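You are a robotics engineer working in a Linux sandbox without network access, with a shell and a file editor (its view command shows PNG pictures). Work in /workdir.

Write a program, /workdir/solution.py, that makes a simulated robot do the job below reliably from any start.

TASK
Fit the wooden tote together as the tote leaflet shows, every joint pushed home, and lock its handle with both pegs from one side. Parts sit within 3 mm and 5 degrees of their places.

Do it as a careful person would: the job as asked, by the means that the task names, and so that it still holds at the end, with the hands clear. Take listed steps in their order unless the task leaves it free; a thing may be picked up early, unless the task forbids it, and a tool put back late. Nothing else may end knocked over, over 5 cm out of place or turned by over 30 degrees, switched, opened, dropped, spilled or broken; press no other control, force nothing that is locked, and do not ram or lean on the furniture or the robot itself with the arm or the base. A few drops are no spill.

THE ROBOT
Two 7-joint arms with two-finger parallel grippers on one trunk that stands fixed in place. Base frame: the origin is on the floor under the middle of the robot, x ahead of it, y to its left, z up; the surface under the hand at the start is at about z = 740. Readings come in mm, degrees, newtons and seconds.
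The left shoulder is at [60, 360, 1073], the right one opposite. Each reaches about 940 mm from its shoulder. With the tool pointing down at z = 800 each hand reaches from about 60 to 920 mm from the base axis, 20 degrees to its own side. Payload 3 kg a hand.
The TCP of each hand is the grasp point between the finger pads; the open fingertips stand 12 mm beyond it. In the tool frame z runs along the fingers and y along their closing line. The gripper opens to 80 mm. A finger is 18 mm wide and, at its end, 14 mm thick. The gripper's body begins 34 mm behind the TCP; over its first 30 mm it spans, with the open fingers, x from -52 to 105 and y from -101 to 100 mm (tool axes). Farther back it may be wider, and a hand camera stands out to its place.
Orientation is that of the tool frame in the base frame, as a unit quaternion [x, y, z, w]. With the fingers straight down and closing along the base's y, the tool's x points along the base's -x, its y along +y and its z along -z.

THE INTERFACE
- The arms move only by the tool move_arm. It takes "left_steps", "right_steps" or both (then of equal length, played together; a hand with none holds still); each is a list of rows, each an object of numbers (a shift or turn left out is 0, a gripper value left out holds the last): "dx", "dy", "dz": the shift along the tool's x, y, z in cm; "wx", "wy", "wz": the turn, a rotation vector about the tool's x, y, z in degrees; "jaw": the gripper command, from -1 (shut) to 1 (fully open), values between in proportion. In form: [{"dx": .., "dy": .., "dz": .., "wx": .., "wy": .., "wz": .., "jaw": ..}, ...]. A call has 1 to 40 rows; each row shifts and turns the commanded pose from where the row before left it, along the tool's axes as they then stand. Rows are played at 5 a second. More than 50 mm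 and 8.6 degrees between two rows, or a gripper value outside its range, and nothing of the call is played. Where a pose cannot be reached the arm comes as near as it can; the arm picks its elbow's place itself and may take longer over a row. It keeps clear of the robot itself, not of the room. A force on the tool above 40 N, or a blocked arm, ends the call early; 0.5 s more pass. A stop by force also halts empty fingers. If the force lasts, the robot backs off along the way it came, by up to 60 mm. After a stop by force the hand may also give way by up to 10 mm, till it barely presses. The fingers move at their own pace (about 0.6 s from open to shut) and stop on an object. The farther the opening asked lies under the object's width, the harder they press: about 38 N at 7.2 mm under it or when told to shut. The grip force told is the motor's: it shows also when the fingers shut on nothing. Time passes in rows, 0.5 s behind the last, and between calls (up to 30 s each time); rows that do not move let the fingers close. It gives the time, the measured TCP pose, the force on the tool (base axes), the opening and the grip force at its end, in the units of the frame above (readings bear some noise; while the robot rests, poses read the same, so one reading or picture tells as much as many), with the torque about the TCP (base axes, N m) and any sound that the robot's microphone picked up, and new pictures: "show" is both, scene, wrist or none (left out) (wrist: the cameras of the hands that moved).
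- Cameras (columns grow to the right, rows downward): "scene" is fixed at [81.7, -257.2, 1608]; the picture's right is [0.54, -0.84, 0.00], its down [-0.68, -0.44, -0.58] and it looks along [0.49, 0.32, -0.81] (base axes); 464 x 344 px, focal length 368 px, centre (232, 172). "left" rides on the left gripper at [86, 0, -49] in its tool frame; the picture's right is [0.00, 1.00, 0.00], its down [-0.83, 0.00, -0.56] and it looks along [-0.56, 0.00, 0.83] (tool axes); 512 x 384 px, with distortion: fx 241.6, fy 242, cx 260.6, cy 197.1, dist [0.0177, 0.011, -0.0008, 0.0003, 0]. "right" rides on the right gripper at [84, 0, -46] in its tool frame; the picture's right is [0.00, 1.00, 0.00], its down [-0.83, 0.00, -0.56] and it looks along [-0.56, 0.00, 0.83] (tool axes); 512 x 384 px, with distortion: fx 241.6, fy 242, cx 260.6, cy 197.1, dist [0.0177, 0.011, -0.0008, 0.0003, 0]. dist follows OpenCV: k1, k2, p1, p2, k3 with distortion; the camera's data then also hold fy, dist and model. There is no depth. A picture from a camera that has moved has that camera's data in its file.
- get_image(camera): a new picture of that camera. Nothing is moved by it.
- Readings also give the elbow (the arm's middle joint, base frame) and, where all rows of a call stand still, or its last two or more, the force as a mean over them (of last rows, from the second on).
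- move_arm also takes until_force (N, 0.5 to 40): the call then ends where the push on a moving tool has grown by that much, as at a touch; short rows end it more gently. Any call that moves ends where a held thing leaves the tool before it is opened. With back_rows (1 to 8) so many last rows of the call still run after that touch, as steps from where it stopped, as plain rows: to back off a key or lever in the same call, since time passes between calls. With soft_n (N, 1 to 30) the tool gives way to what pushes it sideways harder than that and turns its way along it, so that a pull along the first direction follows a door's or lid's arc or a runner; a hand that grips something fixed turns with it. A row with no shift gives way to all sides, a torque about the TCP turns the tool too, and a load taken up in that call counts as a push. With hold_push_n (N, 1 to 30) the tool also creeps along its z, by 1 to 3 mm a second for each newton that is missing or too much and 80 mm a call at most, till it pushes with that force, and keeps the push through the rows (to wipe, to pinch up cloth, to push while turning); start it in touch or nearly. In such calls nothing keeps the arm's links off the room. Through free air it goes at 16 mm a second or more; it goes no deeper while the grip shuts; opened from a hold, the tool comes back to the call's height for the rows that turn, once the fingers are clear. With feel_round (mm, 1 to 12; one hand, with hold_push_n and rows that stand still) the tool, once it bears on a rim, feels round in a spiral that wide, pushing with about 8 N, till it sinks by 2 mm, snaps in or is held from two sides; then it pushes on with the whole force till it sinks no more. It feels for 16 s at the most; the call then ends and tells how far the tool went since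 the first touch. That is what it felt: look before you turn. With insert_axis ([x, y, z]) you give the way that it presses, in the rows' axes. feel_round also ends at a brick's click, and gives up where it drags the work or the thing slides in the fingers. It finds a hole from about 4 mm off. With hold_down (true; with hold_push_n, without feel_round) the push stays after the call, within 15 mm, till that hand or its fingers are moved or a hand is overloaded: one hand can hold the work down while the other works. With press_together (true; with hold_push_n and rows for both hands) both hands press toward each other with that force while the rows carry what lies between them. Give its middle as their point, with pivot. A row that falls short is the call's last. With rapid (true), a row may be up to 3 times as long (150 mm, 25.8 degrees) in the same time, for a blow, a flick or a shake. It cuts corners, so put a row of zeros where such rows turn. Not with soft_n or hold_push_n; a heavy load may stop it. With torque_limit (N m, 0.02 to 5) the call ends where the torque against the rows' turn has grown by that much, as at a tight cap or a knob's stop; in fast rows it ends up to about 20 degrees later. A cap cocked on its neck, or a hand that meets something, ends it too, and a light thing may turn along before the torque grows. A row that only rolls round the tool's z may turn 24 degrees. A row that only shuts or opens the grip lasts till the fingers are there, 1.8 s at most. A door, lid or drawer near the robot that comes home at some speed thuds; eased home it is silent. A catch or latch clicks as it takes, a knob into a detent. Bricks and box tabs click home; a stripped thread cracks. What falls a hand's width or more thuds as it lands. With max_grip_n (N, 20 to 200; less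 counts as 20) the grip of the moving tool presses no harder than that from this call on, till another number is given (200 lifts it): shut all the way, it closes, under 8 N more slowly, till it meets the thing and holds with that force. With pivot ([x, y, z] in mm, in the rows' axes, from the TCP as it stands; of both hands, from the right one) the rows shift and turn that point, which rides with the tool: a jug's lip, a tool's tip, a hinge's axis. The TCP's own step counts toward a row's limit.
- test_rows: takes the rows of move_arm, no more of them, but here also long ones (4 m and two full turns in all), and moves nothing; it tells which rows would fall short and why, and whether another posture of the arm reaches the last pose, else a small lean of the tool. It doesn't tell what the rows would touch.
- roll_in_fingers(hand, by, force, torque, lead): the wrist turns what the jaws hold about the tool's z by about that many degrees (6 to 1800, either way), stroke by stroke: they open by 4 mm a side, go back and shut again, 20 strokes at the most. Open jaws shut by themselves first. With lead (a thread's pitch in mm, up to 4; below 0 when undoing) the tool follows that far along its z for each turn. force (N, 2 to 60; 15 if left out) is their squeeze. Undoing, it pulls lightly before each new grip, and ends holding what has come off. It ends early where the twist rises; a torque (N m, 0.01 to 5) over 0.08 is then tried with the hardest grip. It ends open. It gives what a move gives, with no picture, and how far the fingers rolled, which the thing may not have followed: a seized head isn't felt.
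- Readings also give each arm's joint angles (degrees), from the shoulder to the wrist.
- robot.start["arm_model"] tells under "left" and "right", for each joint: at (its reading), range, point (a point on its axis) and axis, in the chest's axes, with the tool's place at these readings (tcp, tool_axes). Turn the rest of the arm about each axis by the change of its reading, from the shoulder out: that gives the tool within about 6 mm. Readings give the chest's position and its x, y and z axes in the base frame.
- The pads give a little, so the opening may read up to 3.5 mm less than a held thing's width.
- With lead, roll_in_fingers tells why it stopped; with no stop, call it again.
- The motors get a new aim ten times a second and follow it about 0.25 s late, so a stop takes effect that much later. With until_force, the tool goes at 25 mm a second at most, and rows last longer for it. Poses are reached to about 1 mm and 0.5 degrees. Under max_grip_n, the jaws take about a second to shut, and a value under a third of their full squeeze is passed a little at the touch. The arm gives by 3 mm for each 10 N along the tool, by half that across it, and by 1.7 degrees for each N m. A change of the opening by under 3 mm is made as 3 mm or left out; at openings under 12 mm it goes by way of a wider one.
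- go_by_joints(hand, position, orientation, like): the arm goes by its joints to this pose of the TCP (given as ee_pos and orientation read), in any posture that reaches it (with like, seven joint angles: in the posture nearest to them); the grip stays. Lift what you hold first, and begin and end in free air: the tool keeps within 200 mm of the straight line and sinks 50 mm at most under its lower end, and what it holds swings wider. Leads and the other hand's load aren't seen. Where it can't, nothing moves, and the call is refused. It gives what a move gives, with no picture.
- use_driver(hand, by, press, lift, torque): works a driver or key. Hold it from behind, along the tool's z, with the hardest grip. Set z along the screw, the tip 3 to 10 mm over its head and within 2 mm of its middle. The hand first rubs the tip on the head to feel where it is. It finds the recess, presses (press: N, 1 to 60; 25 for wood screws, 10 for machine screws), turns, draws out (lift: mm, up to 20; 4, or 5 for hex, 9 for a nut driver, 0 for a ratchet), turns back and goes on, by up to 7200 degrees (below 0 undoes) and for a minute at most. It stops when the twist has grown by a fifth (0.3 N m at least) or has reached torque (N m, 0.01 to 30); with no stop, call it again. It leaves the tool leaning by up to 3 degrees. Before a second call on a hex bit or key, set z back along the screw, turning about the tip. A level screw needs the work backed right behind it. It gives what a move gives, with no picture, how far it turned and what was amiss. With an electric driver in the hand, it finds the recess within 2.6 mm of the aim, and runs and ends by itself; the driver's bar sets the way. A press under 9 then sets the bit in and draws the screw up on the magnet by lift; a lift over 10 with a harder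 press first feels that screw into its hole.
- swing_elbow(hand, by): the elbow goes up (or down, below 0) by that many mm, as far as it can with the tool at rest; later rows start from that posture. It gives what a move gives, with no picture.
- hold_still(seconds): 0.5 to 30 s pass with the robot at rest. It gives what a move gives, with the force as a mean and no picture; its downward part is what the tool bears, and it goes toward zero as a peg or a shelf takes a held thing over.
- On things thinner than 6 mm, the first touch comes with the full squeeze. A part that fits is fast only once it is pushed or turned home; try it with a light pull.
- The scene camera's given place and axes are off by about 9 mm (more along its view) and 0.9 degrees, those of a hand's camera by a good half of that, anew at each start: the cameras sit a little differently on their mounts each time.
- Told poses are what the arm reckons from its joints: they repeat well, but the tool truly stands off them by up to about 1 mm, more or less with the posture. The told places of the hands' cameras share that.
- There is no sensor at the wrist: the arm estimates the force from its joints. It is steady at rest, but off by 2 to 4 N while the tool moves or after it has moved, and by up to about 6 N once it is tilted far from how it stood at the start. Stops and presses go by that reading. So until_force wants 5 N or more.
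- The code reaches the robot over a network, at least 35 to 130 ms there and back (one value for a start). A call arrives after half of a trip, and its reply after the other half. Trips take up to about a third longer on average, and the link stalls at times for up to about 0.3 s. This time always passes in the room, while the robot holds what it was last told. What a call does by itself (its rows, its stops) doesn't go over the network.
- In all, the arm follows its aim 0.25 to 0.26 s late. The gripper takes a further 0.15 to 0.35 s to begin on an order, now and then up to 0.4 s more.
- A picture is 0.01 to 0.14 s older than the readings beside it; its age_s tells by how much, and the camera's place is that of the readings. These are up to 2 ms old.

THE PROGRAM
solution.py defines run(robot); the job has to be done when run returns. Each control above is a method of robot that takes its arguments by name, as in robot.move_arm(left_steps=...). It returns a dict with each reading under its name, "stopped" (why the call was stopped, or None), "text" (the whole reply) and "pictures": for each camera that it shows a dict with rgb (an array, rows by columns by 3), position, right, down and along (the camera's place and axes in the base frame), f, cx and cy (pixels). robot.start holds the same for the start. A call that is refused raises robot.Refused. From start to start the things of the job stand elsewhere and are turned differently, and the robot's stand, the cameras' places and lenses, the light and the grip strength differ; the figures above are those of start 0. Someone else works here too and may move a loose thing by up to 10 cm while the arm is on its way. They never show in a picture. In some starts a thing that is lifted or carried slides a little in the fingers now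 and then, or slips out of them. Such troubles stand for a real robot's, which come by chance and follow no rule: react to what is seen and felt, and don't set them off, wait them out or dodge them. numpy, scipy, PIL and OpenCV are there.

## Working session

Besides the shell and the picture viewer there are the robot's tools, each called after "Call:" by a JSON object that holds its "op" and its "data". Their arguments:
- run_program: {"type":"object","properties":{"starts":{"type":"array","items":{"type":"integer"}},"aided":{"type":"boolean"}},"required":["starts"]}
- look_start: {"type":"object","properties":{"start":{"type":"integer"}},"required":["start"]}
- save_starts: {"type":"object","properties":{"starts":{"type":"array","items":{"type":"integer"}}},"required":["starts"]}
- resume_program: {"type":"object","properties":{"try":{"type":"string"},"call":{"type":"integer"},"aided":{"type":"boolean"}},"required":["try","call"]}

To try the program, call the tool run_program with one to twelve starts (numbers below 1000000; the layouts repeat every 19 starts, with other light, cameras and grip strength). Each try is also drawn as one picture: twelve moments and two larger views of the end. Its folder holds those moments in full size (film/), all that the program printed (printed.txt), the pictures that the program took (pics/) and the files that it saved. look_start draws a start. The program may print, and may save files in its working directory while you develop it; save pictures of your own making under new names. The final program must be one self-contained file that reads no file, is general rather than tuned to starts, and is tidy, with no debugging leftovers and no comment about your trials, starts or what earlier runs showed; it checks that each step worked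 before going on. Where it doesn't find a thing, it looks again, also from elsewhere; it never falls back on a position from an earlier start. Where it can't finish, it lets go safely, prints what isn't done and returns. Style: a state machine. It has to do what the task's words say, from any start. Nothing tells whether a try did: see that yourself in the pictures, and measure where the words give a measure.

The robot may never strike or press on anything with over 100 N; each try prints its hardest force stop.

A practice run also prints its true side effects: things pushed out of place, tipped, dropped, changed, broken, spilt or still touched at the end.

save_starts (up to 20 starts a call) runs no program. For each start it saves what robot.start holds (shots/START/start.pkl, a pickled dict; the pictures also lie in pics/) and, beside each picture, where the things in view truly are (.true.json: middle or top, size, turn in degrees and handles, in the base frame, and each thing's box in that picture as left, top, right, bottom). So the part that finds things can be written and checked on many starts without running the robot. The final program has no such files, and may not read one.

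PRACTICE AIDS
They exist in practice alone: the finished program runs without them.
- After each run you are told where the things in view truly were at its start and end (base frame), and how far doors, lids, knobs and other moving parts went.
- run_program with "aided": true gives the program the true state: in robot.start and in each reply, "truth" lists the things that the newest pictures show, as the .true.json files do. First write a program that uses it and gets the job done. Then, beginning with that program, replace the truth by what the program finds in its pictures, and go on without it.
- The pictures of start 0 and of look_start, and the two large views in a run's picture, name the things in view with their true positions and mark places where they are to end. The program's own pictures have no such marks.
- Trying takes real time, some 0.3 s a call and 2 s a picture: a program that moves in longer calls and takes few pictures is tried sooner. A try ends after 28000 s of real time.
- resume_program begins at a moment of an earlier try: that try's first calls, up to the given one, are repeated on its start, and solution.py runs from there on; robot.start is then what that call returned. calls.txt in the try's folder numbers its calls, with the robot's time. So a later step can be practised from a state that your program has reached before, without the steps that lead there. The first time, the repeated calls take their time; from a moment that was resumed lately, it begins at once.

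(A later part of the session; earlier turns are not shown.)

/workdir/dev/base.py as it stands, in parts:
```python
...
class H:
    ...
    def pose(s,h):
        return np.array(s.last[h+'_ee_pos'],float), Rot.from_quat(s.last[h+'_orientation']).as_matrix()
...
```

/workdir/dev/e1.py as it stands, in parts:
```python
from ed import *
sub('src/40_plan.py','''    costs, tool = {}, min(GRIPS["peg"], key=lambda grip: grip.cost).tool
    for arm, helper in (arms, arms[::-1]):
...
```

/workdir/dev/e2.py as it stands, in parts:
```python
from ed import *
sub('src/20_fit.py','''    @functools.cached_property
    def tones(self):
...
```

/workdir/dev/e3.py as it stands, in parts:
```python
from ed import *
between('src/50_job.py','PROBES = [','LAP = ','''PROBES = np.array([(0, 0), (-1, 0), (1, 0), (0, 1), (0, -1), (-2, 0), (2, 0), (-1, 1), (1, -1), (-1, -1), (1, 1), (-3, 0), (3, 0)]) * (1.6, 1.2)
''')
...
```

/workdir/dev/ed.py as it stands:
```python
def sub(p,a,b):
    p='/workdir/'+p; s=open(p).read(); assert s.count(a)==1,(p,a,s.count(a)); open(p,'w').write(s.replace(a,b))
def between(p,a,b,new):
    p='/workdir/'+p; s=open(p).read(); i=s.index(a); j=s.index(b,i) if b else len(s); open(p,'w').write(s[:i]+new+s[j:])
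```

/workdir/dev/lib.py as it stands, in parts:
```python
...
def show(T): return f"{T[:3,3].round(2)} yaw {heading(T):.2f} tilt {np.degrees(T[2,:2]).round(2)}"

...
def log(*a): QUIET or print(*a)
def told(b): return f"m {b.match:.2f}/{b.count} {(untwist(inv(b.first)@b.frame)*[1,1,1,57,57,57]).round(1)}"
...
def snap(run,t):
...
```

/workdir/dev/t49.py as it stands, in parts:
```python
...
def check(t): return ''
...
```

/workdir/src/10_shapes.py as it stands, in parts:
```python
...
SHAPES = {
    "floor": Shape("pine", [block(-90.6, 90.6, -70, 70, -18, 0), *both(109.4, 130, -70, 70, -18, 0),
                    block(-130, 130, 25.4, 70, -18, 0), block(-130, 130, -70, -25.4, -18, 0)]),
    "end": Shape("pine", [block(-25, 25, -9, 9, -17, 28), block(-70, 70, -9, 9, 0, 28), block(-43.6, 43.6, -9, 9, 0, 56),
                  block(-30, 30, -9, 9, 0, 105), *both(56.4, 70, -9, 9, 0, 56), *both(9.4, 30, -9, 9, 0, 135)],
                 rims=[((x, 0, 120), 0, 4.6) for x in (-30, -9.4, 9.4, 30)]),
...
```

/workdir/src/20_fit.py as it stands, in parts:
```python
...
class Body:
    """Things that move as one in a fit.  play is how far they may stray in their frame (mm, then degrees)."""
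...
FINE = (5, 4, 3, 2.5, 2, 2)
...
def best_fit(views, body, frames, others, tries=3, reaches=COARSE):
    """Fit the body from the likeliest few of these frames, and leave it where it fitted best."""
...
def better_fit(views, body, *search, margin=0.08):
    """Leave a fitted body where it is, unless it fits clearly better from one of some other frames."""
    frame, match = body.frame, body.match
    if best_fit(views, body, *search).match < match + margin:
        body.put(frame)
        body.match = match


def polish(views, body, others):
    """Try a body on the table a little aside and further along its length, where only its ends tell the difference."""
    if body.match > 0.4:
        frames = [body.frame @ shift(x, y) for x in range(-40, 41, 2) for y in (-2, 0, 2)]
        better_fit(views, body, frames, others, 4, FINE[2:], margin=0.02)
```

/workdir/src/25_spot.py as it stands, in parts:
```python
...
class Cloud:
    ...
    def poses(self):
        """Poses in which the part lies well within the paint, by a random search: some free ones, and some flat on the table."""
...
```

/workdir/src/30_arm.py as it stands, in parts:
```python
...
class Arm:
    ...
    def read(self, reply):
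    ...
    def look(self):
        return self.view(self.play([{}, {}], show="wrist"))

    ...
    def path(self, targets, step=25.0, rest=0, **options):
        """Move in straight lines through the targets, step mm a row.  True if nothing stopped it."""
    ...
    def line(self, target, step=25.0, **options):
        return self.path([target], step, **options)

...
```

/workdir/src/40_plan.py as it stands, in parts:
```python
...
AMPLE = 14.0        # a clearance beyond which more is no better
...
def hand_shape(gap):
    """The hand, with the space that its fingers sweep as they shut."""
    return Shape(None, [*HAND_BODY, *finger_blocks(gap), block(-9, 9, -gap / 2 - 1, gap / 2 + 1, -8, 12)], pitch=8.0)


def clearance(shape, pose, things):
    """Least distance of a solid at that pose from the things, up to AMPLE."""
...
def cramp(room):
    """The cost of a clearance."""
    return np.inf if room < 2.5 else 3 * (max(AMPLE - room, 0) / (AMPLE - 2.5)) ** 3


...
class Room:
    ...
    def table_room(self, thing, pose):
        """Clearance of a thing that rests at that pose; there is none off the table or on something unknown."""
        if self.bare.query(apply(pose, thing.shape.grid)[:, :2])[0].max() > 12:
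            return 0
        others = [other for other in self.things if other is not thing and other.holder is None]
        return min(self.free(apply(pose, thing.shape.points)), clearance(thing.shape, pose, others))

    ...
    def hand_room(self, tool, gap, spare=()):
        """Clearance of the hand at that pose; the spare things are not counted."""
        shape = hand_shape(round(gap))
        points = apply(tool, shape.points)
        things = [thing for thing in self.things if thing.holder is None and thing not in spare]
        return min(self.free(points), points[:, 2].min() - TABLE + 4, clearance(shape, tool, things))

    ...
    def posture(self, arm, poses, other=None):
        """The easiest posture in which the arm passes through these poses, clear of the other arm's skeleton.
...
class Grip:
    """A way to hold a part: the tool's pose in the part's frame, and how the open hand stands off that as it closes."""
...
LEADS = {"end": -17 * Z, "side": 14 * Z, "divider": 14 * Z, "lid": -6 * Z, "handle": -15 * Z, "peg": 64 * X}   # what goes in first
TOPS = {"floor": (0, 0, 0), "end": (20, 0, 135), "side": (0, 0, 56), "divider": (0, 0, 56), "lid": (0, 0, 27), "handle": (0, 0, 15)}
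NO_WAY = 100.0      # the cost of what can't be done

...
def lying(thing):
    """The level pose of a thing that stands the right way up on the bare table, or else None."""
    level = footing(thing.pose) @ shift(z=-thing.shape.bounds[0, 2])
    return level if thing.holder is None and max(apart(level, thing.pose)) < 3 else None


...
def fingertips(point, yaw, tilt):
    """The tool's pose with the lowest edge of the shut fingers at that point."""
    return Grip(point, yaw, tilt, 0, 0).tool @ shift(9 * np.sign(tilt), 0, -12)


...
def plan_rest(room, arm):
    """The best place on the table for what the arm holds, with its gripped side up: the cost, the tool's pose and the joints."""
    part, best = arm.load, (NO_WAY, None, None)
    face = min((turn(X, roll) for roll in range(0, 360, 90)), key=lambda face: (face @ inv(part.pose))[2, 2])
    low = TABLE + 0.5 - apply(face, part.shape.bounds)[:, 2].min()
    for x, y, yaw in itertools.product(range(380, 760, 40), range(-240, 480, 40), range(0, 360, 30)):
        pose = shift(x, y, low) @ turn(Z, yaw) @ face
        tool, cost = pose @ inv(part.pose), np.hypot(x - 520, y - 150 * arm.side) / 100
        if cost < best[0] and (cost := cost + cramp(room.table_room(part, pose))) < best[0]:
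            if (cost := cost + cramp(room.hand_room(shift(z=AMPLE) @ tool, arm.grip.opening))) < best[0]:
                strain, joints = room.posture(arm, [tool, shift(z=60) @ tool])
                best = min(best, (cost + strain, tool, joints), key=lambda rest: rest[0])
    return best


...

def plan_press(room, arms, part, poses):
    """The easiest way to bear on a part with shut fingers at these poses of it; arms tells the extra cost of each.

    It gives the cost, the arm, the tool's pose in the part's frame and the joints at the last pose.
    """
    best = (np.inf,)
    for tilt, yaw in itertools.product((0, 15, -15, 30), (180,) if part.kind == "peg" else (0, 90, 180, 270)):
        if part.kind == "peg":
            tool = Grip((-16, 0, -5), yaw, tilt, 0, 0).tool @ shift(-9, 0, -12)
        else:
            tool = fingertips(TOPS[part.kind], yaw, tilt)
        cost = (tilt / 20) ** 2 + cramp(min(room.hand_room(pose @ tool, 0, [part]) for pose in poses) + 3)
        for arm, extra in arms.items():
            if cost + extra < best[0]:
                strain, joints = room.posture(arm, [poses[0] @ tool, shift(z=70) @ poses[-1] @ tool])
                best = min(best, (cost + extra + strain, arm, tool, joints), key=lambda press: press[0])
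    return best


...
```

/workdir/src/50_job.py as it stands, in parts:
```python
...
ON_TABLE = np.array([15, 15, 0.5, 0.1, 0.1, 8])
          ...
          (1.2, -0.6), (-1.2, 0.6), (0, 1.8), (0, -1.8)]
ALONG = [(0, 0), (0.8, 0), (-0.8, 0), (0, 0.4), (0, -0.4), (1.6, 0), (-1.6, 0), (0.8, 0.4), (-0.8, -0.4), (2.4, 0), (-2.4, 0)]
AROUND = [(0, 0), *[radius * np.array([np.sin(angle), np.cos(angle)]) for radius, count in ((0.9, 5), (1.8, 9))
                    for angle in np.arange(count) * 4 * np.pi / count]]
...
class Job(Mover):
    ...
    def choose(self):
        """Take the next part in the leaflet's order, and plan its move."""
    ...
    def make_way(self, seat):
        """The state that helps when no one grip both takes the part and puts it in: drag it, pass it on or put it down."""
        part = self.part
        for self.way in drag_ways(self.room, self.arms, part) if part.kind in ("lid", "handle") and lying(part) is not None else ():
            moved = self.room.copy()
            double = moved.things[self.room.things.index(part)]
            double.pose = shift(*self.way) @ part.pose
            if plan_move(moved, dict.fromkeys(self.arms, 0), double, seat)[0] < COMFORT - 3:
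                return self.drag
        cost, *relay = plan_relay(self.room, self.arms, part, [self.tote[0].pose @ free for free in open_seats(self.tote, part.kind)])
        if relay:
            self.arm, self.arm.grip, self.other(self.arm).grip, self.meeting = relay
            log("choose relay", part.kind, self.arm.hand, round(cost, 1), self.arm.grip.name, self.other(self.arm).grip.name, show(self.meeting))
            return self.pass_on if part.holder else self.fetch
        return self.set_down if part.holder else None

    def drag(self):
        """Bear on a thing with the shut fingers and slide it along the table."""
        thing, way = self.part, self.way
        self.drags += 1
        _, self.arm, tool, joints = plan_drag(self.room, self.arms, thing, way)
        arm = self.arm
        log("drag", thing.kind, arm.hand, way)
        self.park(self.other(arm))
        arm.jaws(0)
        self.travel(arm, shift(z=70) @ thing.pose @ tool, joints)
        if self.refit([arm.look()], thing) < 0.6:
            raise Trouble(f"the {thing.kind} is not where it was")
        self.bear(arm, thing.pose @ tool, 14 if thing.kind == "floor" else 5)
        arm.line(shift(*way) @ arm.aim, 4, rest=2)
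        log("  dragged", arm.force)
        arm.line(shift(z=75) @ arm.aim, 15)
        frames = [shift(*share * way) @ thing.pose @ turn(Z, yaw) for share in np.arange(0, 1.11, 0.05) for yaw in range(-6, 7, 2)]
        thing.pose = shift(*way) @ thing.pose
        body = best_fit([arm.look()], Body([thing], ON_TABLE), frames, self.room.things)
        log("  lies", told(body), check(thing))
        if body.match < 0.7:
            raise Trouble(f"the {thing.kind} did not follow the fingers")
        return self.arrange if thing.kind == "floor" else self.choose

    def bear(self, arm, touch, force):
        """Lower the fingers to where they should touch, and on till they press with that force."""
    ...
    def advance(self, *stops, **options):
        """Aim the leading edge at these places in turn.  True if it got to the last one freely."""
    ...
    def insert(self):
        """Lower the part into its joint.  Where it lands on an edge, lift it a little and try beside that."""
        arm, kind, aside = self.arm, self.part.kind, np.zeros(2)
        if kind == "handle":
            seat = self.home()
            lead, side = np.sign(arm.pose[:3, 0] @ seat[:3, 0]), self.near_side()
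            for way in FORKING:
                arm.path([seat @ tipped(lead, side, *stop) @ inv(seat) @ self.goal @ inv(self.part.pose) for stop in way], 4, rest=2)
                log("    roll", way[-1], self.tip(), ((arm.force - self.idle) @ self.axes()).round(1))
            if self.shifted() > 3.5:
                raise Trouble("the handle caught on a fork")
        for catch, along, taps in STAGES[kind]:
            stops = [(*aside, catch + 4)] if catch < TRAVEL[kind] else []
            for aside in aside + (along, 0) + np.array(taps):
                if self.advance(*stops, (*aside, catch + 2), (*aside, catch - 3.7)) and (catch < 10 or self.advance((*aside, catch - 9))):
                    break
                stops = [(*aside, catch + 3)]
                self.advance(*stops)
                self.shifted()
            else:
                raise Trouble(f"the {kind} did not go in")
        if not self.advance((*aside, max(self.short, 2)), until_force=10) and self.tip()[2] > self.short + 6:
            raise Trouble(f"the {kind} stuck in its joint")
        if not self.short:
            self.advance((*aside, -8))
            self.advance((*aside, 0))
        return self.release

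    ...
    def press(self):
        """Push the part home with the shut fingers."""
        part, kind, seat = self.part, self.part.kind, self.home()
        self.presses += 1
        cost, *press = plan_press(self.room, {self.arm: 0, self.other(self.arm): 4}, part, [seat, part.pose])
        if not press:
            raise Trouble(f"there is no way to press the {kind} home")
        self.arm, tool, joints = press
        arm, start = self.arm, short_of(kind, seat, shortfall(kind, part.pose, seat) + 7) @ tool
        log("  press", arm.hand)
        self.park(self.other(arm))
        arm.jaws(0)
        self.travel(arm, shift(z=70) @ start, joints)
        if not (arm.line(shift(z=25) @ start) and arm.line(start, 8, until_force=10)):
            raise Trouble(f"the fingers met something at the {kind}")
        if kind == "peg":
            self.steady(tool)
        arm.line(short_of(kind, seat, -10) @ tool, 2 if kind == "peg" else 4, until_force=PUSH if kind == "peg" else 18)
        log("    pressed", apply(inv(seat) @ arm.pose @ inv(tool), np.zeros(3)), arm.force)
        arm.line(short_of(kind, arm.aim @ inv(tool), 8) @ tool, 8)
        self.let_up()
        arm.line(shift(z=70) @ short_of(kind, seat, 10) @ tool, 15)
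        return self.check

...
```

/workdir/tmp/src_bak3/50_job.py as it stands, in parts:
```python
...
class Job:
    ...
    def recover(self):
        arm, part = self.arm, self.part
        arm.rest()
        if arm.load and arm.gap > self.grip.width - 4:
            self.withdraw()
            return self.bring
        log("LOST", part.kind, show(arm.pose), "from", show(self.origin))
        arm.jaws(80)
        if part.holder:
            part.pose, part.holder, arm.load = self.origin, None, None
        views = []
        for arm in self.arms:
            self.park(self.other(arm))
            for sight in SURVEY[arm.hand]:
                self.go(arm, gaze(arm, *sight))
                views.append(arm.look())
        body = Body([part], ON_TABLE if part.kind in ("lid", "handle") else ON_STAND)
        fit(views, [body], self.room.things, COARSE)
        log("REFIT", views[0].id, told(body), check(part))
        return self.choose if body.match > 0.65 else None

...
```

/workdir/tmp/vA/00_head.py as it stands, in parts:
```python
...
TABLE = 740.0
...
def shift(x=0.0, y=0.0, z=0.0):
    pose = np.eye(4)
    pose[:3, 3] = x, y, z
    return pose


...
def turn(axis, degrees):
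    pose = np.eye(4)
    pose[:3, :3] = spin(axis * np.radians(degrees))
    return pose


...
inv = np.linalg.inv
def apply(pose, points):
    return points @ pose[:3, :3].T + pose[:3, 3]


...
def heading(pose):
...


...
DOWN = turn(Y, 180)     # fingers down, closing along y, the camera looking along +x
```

View /workdir/tmp/m.png

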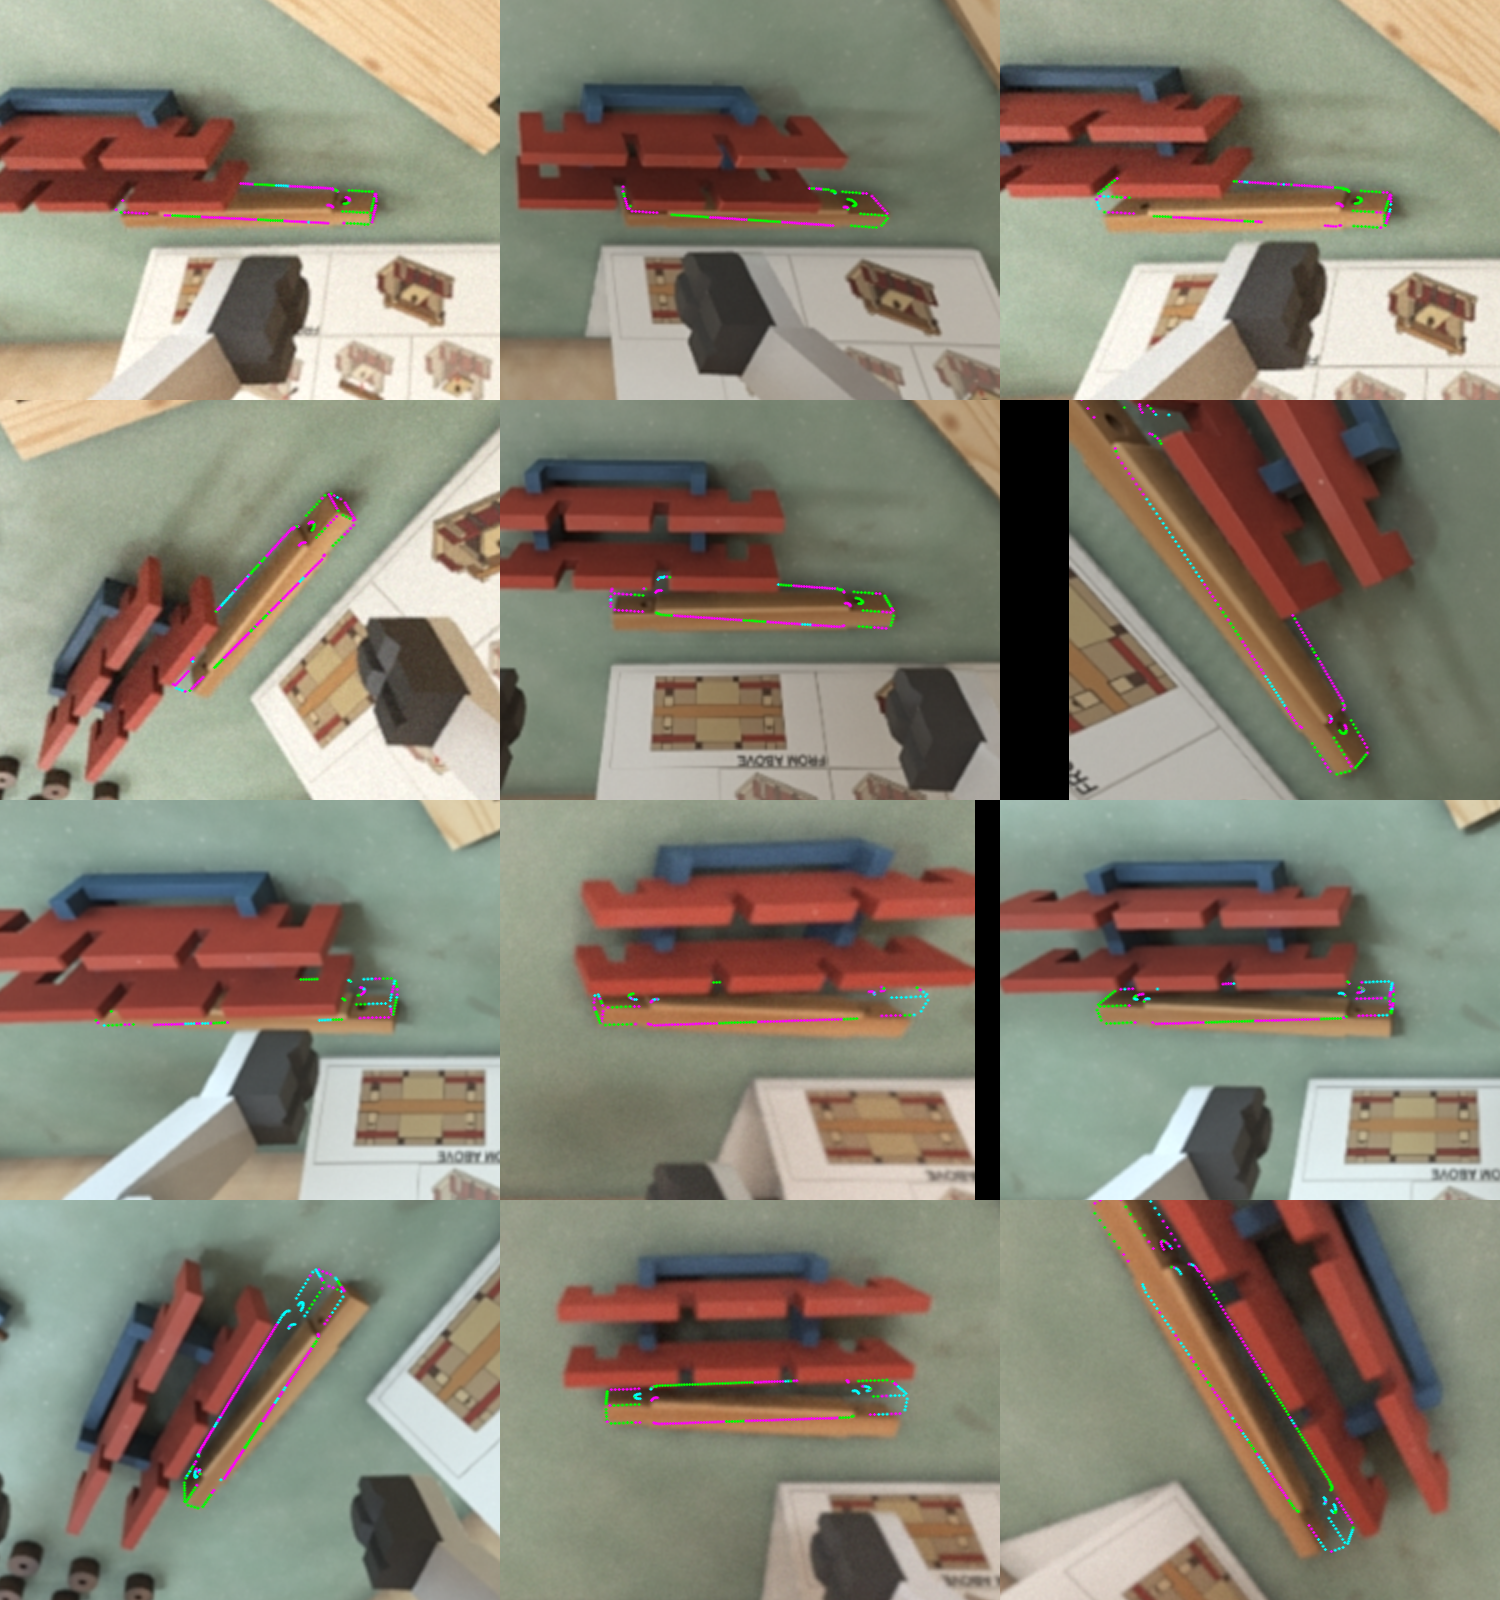

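```bash
cd /workdir && python - <<'EOF'
import sys; sys.path.insert(0,'dev')
from ed import *
between('src/20_fit.py','def polish(','\0END' ,'') if 0 else None
s=open('src/20_fit.py').read(); i=s.index('def polish(')
s=s[:i]+'''def polish(views, body, others):
    """Try a body on the table a little aside and turned, and then further along its length, where only its ends tell the difference."""
    if 0.3 < body.match < 0.78:
        frames = [body.frame @ shift(0, y) @ turn(Z, yaw) for y in range(-14, 15, 2) for yaw in range(-9, 10)]
        better_fit(views, body, frames, others, 3, FINE, margin=0.02)
    if body.match > 0.4:
        frames = [body.frame @ shift(x, y) for x in range(-40, 41, 2) for y in (-2, 0, 2)]
        better_fit(views, body, frames, others, 4, FINE[2:], margin=0.02)


'''
open('src/20_fit.py','w').write(s)

# insertion
sub('src/50_job.py','''ALONG = [(0, 0), (0.8, 0), (-0.8, 0), (0, 0.4), (0, -0.4), (1.6, 0), (-1.6, 0), (0.8, 0.4), (-0.8, -0.4), (2.4, 0), (-2.4, 0)]''',
'''ALONG = [(0, 0), (0.8, 0), (-0.8, 0), (0, 0.4), (0, -0.4), (1.6, 0), (-1.6, 0), (0.8, 0.4), (-0.8, -0.4),
         *[(side * far, 0) for far in (2.4, 3.2, 4.0, 4.8) for side in (1, -1)]]''')
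sub('src/50_job.py','''                if self.advance(*stops, (*aside, catch + 2), (*aside, catch - 3.7)) and (catch < 10 or self.advance((*aside, catch - 9))):
                    break''','''                if self.advance(*stops, (*aside, catch + 2), (*aside, catch - 3.7)):
                    if catch < 10 or self.advance((*aside, max(catch - 9, self.short))):
                        break''')
# set down
sub('src/40_plan.py','''            if (cost := cost + cramp(room.hand_room(shift(z=AMPLE) @ tool, arm.grip.opening))) < best[0]:''',
'''            about = min(room.hand_room(shift(z=AMPLE) @ tool, 80), clearance(hand_shape(80), tool, others) - 4)
            if (cost := cost + cramp(about)) < best[0]:''')
sub('src/40_plan.py','''    part, best = arm.load, (NO_WAY, None, None)
''','''    part, others, best = arm.load, [thing for thing in room.things if thing.holder is None], (NO_WAY, None, None)
''')
# drag
sub('src/40_plan.py','''TOPS = {"floor": (0, 0, 0), "end": (20, 0, 135), "side": (0, 0, 56), "divider": (0, 0, 56), "lid": (0, 0, 27), "handle": (0, 0, 15)}
''','')
s=open('src/40_plan.py').read(); i=s.index('def plan_press(')
s=s[:i]+'''def crown(thing, pose):
    """A level frame where fingertips that are lowered over the middle of a thing meet it, in the thing's own frame."""
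    middle = apply(pose, thing.shape.bounds.mean(0))
    spots = middle + np.array(list(itertools.product((-12, 0, 12), (-12, 0, 12), np.arange(-20, 100, 0.5))))
    top = spots[thing.shape.distance(apply(inv(pose), spots)) < 0.3, 2].max(initial=middle[2])
    return inv(pose) @ shift(*middle[:2], top) @ turn(Z, heading(pose))


def plan_press(room, arms, part, poses, tools):
    """The easiest of these ways to bear on a part with shut fingers, at these poses of it; arms tells the extra cost of each.

    tools are the tool's poses in the part's frame, with their costs.  It gives the cost, the arm, that pose and the joints.
    """
    best = (np.inf,)
    for cost, tool in tools:
        cost += cramp(min(room.hand_room(pose @ tool, 0, [part]) for pose in poses) + 3)
        for arm, extra in arms.items():
            if cost + extra < best[0]:
                strain, joints = room.posture(arm, [poses[0] @ tool, shift(z=70) @ poses[-1] @ tool])
                best = min(best, (cost + extra + strain, arm, tool, joints), key=lambda press: press[0])
    return best


def from_above(top):
    """Ways to set the shut fingers on a level frame, with their costs."""
    return [((tilt / 20) ** 2, top @ fingertips((0, 0, 0), yaw, tilt)) for tilt in (0, 15, -15, 30) for yaw in (0, 90, 180, 270)]


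def pushes(kind):
    """Ways to push a part home with the shut fingers, with their costs."""
    if kind == "peg":
        return [((tilt / 20) ** 2, Grip((-16, 0, -5), 180, tilt, 0, 0).tool @ shift(-9, 0, -12)) for tilt in (0, 15, -15, 30)]
    return from_above(shift(20 * (kind == "end"), 0, 15 if kind == "handle" else SHAPES[kind].bounds[1, 2]))


def plan_drag(room, arms, thing, way):
    free = {arm: 0 for arm in arms if not arm.load}
    return plan_press(room, free, thing, [shift(*way) @ thing.pose, thing.pose], from_above(crown(thing, thing.pose)))


def drag_ways(room, arms, thing):
    """The shifts by which a thing on the table can be dragged, the short ones first."""
    here = min(room.table_room(thing, thing.pose), 6)
    for distance, angle in itertools.product((25, 40, 60, 90), np.arange(12) * np.pi / 6):
        way = distance * np.array([np.cos(angle), np.sin(angle), 0])
        rooms = [room.table_room(thing, shift(*share * way) @ thing.pose) for share in (0.25, 0.5, 0.75, 1)]
        if min(rooms) > here - 0.5 and rooms[-1] > 6 and plan_drag(room, arms, thing, way)[0] < NO_WAY:
            yield way


def elbow_room(room, arms, part, way):
    """How freely a hand could come straight down round a part that lay flat, that much further on."""
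    x, y, _ = apply(part.pose, part.shape.bounds.mean(0)) + way
    tools = [shift(x, y, TABLE + 22) @ turn(Z, heading(part.pose) + yaw + 90 * (part.kind in ("end", "lid"))) @ DOWN for yaw in (0, 180)]
    return max(room.hand_room(tool, 80, [part]) - min(room.posture(arm, [tool])[0] for arm in arms).clip(None, 20) for tool in tools)


'''
s=s.replace("min(room.posture(arm, [tool])[0] for arm in arms).clip(None, 20)","min(20, *[room.posture(arm, [tool])[0] for arm in arms])").replace("def crown(thing, pose):","def crown(thing):").replace('''    middle = apply(pose, thing.shape.bounds.mean(0))
    spots''','''    pose = thing.pose
    middle = apply(pose, thing.shape.bounds.mean(0))
    spots''').replace("crown(thing, thing.pose)","crown(thing)")
open('src/40_plan.py','w').write(s)
sub('src/50_job.py','part, [seat, part.pose])','part, [seat, part.pose], pushes(kind))')
sub('src/50_job.py','''        return self.set_down if part.holder else None
''','''        if part.holder:
            return self.set_down
        ways = drag_ways(self.room, self.arms, part) if self.drags < 10 else ()
        self.way = max(ways, key=lambda way: elbow_room(self.room, self.arms, part, way) - np.linalg.norm(way) / 40, default=None)
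        return None if self.way is None else self.drag
''')
sub('src/50_job.py','''        self.bear(arm, thing.pose @ tool, 14 if thing.kind == "floor" else 5)
        arm.line(shift(*way) @ arm.aim, 4, rest=2)
        log("  dragged", arm.force)
        arm.line(shift(z=75) @ arm.aim, 15)
        frames = [shift(*share * way) @ thing.pose @ turn(Z, yaw) for share in np.arange(0, 1.11, 0.05) for yaw in range(-6, 7, 2)]
        thing.pose = shift(*way) @ thing.pose
        body = best_fit([arm.look()], Body([thing], ON_TABLE), frames, self.room.things)
        log("  lies", told(body), check(thing))
        if body.match < 0.7:
''','''        force, upright = 14 if thing.kind == "floor" else 5, lying(thing) is not None
        self.bear(arm, thing.pose @ tool, force)
        arm.line(shift(*way) @ arm.aim, 4, rest=2, until_force=force + 12)
        log("  dragged", arm.force)
        arm.line(shift(z=75) @ arm.aim, 15)
        frames = [shift(*share * way) @ thing.pose @ turn(Z, yaw) for share in np.arange(0, 1.11, 0.05) for yaw in range(-6, 7, 2)]
        thing.pose = shift(*way) @ thing.pose
        if not upright:
            return self.search
        body = best_fit([arm.look()], Body([thing], ON_TABLE), frames, self.room.things)
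        log("  lies", told(body), check(thing))
        if body.match < 0.7:
''')
EOF
cd dev; python t49.py 46,78 | cut -c1-200; cat > t50.py <<'EOF'
from lib import *
J=snap(sys.argv[1],float(sys.argv[2])); t0=time.time(); print(J.choose(),J.way,time.time()-t0); p=J.part; print(show(p.pose@crown(p)))
for w in drag_ways(J.room,J.arms,p): print(w,round(elbow_room(J.room,J.arms,p,w),1),end='; ')
EOF
for r in 108 117; do T=$(grep '== choose' ../runs/051_start$r/log.txt | tail -1 | sed 's/.*t=\([0-9.]*\).*/\1/'); python t50.py 051_start$r $T; echo; done; grep '== choose\|== fetch' ../runs/051_start108/log.txt | tail -5;  grep '== choose\|== set_down' ../runs/051_start117/log.txt | tail -8
```

```text
46 [0.88 0.82 0.91 0.86 0.79 0.93] 0.94/0.54 0.40/0.25 0.49/0.30 0.70/0.34 0.80/0.46 0.82/0.67 600.0 896.0
78 [0.94 0.82 0.88 0.81 0.81 0.85] 0.91/0.54 0.24/0.21 0.58/0.38 0.73/0.29 0.87/0.46 0.91/0.74 748.0 848.0
<bound method Job.drag of <lib.Job object at 0x7fadbe736f90>> [-60.   0.   0.] 2.1045541763305664
[820.84 -20.85 767.05] yaw 97.28 tilt [-0. -0.]
[-34.64  20.     0.  ] -32.0; [-40.   0.   0.] -13.0; [-34.64 -20.     0.  ] -15.9; [-51.96  30.     0.  ] 0.3; [-60.   0.   0.] 10.0; [-51.96 -30.     0.  ] 3.2; [-30.   -51.96   0.  ] -17.6; [-45.    77.94   0.  ] -3.3; [-45.   -77.94   0.  ] -6.5; 
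<bound method Job.drag of <lib.Job object at 0x7fbd21b36f90>> [-40.   0.   0.] 5.27605414390564
[459.41 164.48 795.91] yaw 89.99 tilt [ 0. -0.]
[25.  0.  0.] -12.0; [21.65 12.5   0.  ] -8.3; [12.5  21.65  0.  ] -7.7; [ 0. 25.  0.] -7.7; [-12.5   21.65   0.  ] -7.7; [-21.65  12.5    0.  ] -3.8; [-25.   0.   0.] 0.6; [-21.65 -12.5    0.  ] -1.6; [-12.5  -21.65   0.  ] -8.3; [ -0. -25.   0.] -12.0; [ 12.5  -21.65   0.  ] -12.0; [ 21.65 -12.5    0.  ] -12.0; [40.  0.  0.] -12.0; [34.64 20.    0.  ] -8.3; [20.   34.64  0.  ] -8.3; [ 0. 40.  0.] -7.7; [-20.    34.64   0.  ] -6.9; [-34.64  20.     0.  ] 8.4; [-40.   0.   0.] 14.0; [-34.64 -20.     0.  ] 12.0; [-20.   -34.64   0.  ] -0.8; [ -0. -40.   0.] -7.7; [ 20.   -34.64   0.  ] -7.7; [ 34.64 -20.     0.  ] -12.0; [30.   51.96  0.  ] -12.0; [ 0. 60.  0.] -12.0; [-30.    51.96   0.  ] 0.9; [-51.96  30.     0.  ] 14.0; [-60.   0.   0.] 14.0; [-51.96 -30.     0.  ] 14.0; [-30.   -51.96   0.  ] -0.6; [ -0. -60.   0.] -11.5; [ 30.   -51.96   0.  ] -12.3; [ 0. 90.  0.] -7.7; [-45.    77.94   0.  ] 12.2; [-77.94  45.     0.  ] 14.0; [-90.   0.   0.] 14.0; [-77.94 -45.     0.  ] 14.0; [-45.   -77.94   0.  ] 14.0; [ -0. -90.   0.] -11.5; [ 45.   -77.94   0.  ] -18.7; 
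== choose t=630.6 real=751
== fetch t=630.6 real=752
== choose t=739.3 real=853
== choose t=814.1 real=906
== choose t=881.1 real=958
== choose t=157.3 real=283
== choose t=253.9 real=388
== choose t=383.3 real=527
== choose t=494.6 real=661
== set_down t=494.6 real=661
== choose t=567.9 real=719
== choose t=632.1 real=770
== choose t=694.5 real=819
```

```bash
cd /workdir && wc -l src/* && ls runs | tail -5 && cat dev/main.py dev/log.py dev/build.py
```

```text
    85 src/00_head.py
   148 src/10_shapes.py
   268 src/20_fit.py
   175 src/25_spot.py
   174 src/30_arm.py
   461 src/40_plan.py
   809 src/50_job.py
  2120 total
051_start116
051_start117
051_start118
051_start119
052_start109
def run(robot):
    try:
        if robot.start['time_s']>1: J,st=restore(robot,BLOBS[min(BLOBS,key=lambda t:abs(t-robot.start['time_s']))])
        else: J=Job(robot); st=J.survey
        if 'experiment' in globals(): experiment(J,st)
        else: J.run(st)
    except Exception: log(_tb.format_exc())
    log('END',_NOW[0]); dump()
# ---- dev instrumentation
import pickle as _pk, time as _tm, traceback as _tb, base64 as _b64
_LOG=open('log.txt','w'); _VIEWS=[]; _T0=_tm.time(); _N=[0]; _TRUE={}; _SNAP={}; BIAS={}; _NOW=[0]
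np.set_printoptions(precision=2,suppress=True,linewidth=220)
def log(*a): print(*a,file=_LOG,flush=True)
def show(T): return f"{T[:3,3].round(2)} yaw {heading(T):.2f} tilt {np.degrees(T[2,:2]).round(2)}"
def told(b): return f"m {b.match:.2f}/{b.count} {(untwist(inv(b.first)@b.frame)*[1,1,1,57,57,57]).round(1)}"
_NAMES={'peg':'locking peg','long stand':'long board stand','short stand':'short board stand','peg rest':'peg rest'}
def check(t):
    P=t.place()
    c=apply(P,t.shape.bounds.mean(0)); L=[np.array(x['centre']) for x in _TRUE.get('now',[]) if x['name']==_NAMES.get(t.kind,'tote '+t.kind)]
    return 'true-est '+str(min((p-c for p in L),key=np.linalg.norm).round(1)) if L else ''
def true_peg(J):
    if J.part.kind!='peg': return ''
    S=J.home(); g=lambda n:sorted((apply(inv(S),np.array(x['centre'],float)) for x in _TRUE.get('now',[]) if x['name']==n),key=lambda p:abs(p[1]))
    P,E=g('locking peg'),g('tote end')
    return f'TRUE short {E[0][0]-6-P[0][0]:.0f} end {(E[0]-(30,0,-61)).round(1)}' if P and E else ''
_view0=Arm.view
def _view(self,reply):
    v=_view0(self,reply)
    v.id=len(_VIEWS); p=dict(reply['pictures'][self.hand]); p['rgb']=cv2.imencode('.png',p['rgb'])[1]
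    tr=reply.get('truth'); _TRUE['now']=tr if isinstance(tr,list) else sum((x if isinstance(x,list) else x.get('things',[]) for x in tr.values()),[]) if tr else []
    _VIEWS.append(dict(hand=self.hand,picture=p,tool=v.tool,gap=self.gap,told=self.told_mount,mount=getattr(self,'mount',self.told_mount).copy(),joints=self.joints,truth=_TRUE['now'],t=reply.get('time_s'),
        things=[(t.kind,t.place(v)) for t in _JOB[0].room.things] if _JOB else []))
    return v
Arm.view=_view; _JOB=[]
def dump(): _pk.dump(_VIEWS,open('views.pkl','wb')); _pk.dump(_SNAP,open('snap.pkl','wb'))
_read0=Arm.read
def _read(self,reply):
    _read0(self,reply); _NOW[0]=reply['time_s']; self.squeeze=reply[self.hand+'_gripper_force']; self.torque=np.array(reply[self.hand+'_ft_torque'])
    t=reply.get('text','')
    for l in t.split('\n'):
        if 'click' in l or 'thud' in l or 'sound' in l: log('    SOUND',l[:200])
    if reply.get('stopped'): log('    STOP',self.hand,reply['stopped'][:150])
Arm.read=_read
def _enc(x,memo):
    if isinstance(x,(list,tuple,set)): return type(x)(_enc(y,memo) for y in x) if type(x) in (list,tuple) else [_enc(y,memo) for y in x]
    if isinstance(x,collections.Counter): return {}
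    if isinstance(x,dict): return {k:_enc(v,memo) for k,v in x.items()}
    if isinstance(x,View): return ('view',x.id)
    if isinstance(x,cKDTree): return ('tree',np.int16(x.data[::5]))
    if type(x).__name__ in globals() and hasattr(x,'__dict__') and type(x).__module__==Job.__module__:
        if id(x) not in memo:
            memo[id(x)]=None; memo[id(x)]=(type(x).__name__,{k:_enc(v,memo) for k,v in vars(x).items() if k not in ('robot','shape','grid')})
        return f'@{id(x)}'
    return x
def snapshot(J,state):
    _JOB[:]=[J]
    log(f'== {state.__name__} t={_NOW[0]} real={_tm.time()-_T0:.0f}')
    memo={}; root=_enc(J,memo); _SNAP[_NOW[0]]=dict(state=state.__name__,memo=_pk.dumps(memo),root=root)
def _blank(robot): return object.__new__(Job)
def restore(robot,blob):
    S=_pk.loads(_b64.b64decode(blob))
    memo=_pk.loads(S['memo']); O={f'@{i}':_blank(robot) if c=='Job' else object.__new__(globals()[c]) for i,(c,_) in memo.items()}
    _late=[]
    def dec(x):
        if isinstance(x,str): return O.get(x,x)
        if type(x) is tuple and len(x)==2 and isinstance(x[0],str) and x[0]=='tree': return cKDTree(x[1])
        if type(x) is tuple and len(x)==2 and isinstance(x[0],str) and x[0]=='view':
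            d=S['views'][min(x[1],7)]; v=object.__new__(View); _late.append((v,d)); return v
        if type(x) in (list,tuple): return type(x)(dec(y) for y in x)
        return {k:dec(v) for k,v in x.items()} if isinstance(x,dict) else x
    for i,(c,d) in memo.items():
        o=O[f'@{i}']; vars(o).update(dec(d))
        if c=='Thing': o.shape=SHAPES[o.kind]
        if c=='Arm': o.table_tint=getattr(o,'table_tint',np.array([-0.06,-0.12,5.0]))
        if c=='Arm': o.robot=robot; aim=o.aim; o.read(robot.start); o.aim=aim
    J=O[S['root']]; _JOB[:]=[J]
    for v,d in _late:
        _VIEWS.append(d); v.id=len(_VIEWS)-1; p=dict(d['picture']); p['rgb']=cv2.imdecode(p['rgb'],1)
        v.__init__(J.arms[HANDS.index(d['hand'])],p,d['tool'],d['gap']); v.load=None
    if not hasattr(J,'drags'):
        J.drags=0; J.way=None
        J.room.bare=cKDTree(np.stack(np.meshgrid(np.arange(340,J.room.leaflet,4),np.arange(-300,J.room.wall,4)),-1).reshape(-1,2))
        for a in J.arms: a.grip=J.grip
    if not hasattr(J,'surveyed'): J.surveyed=([],J.room.copy())
    if not hasattr(J,'troubles'): J.troubles=0; J.meeting=None
    J.room.failed=collections.Counter()
    if 'upgrade' in globals(): upgrade(J)
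    return J,getattr(J,S['state'])
"""build.py [extra.py] [run:time ...]"""
import sys,glob,pickle,base64,os
os.chdir('/workdir'); a=sys.argv[1:]
s=''.join(open(f).read() for f in sorted(glob.glob('src/*.py')))+open('dev/log.py').read()
if a and a[0].endswith('.py'): s+=open(a.pop(0)).read()
blobs={}
for x in a:
    run,t=x.split(':')
    S=pickle.load(open(f'runs/{run}/snap.pkl','rb')); t=min(S,key=lambda u:abs(u-float(t))); S[t]['views']=pickle.load(open(f'runs/{run}/views.pkl','rb'))[:8]; blobs[t]=base64.b64encode(pickle.dumps(S[t])).decode()
    print(run,S[t]['state'],t,'call',min((l.split() for l in open(f'runs/{run}/calls.txt')),key=lambda l:abs(float(l[1])-t))[0])
open('solution.py','w').write(s+f'BLOBS={blobs!r}\n'+open('dev/main.py').read()); compile(open('solution.py').read(),'s','exec')
```

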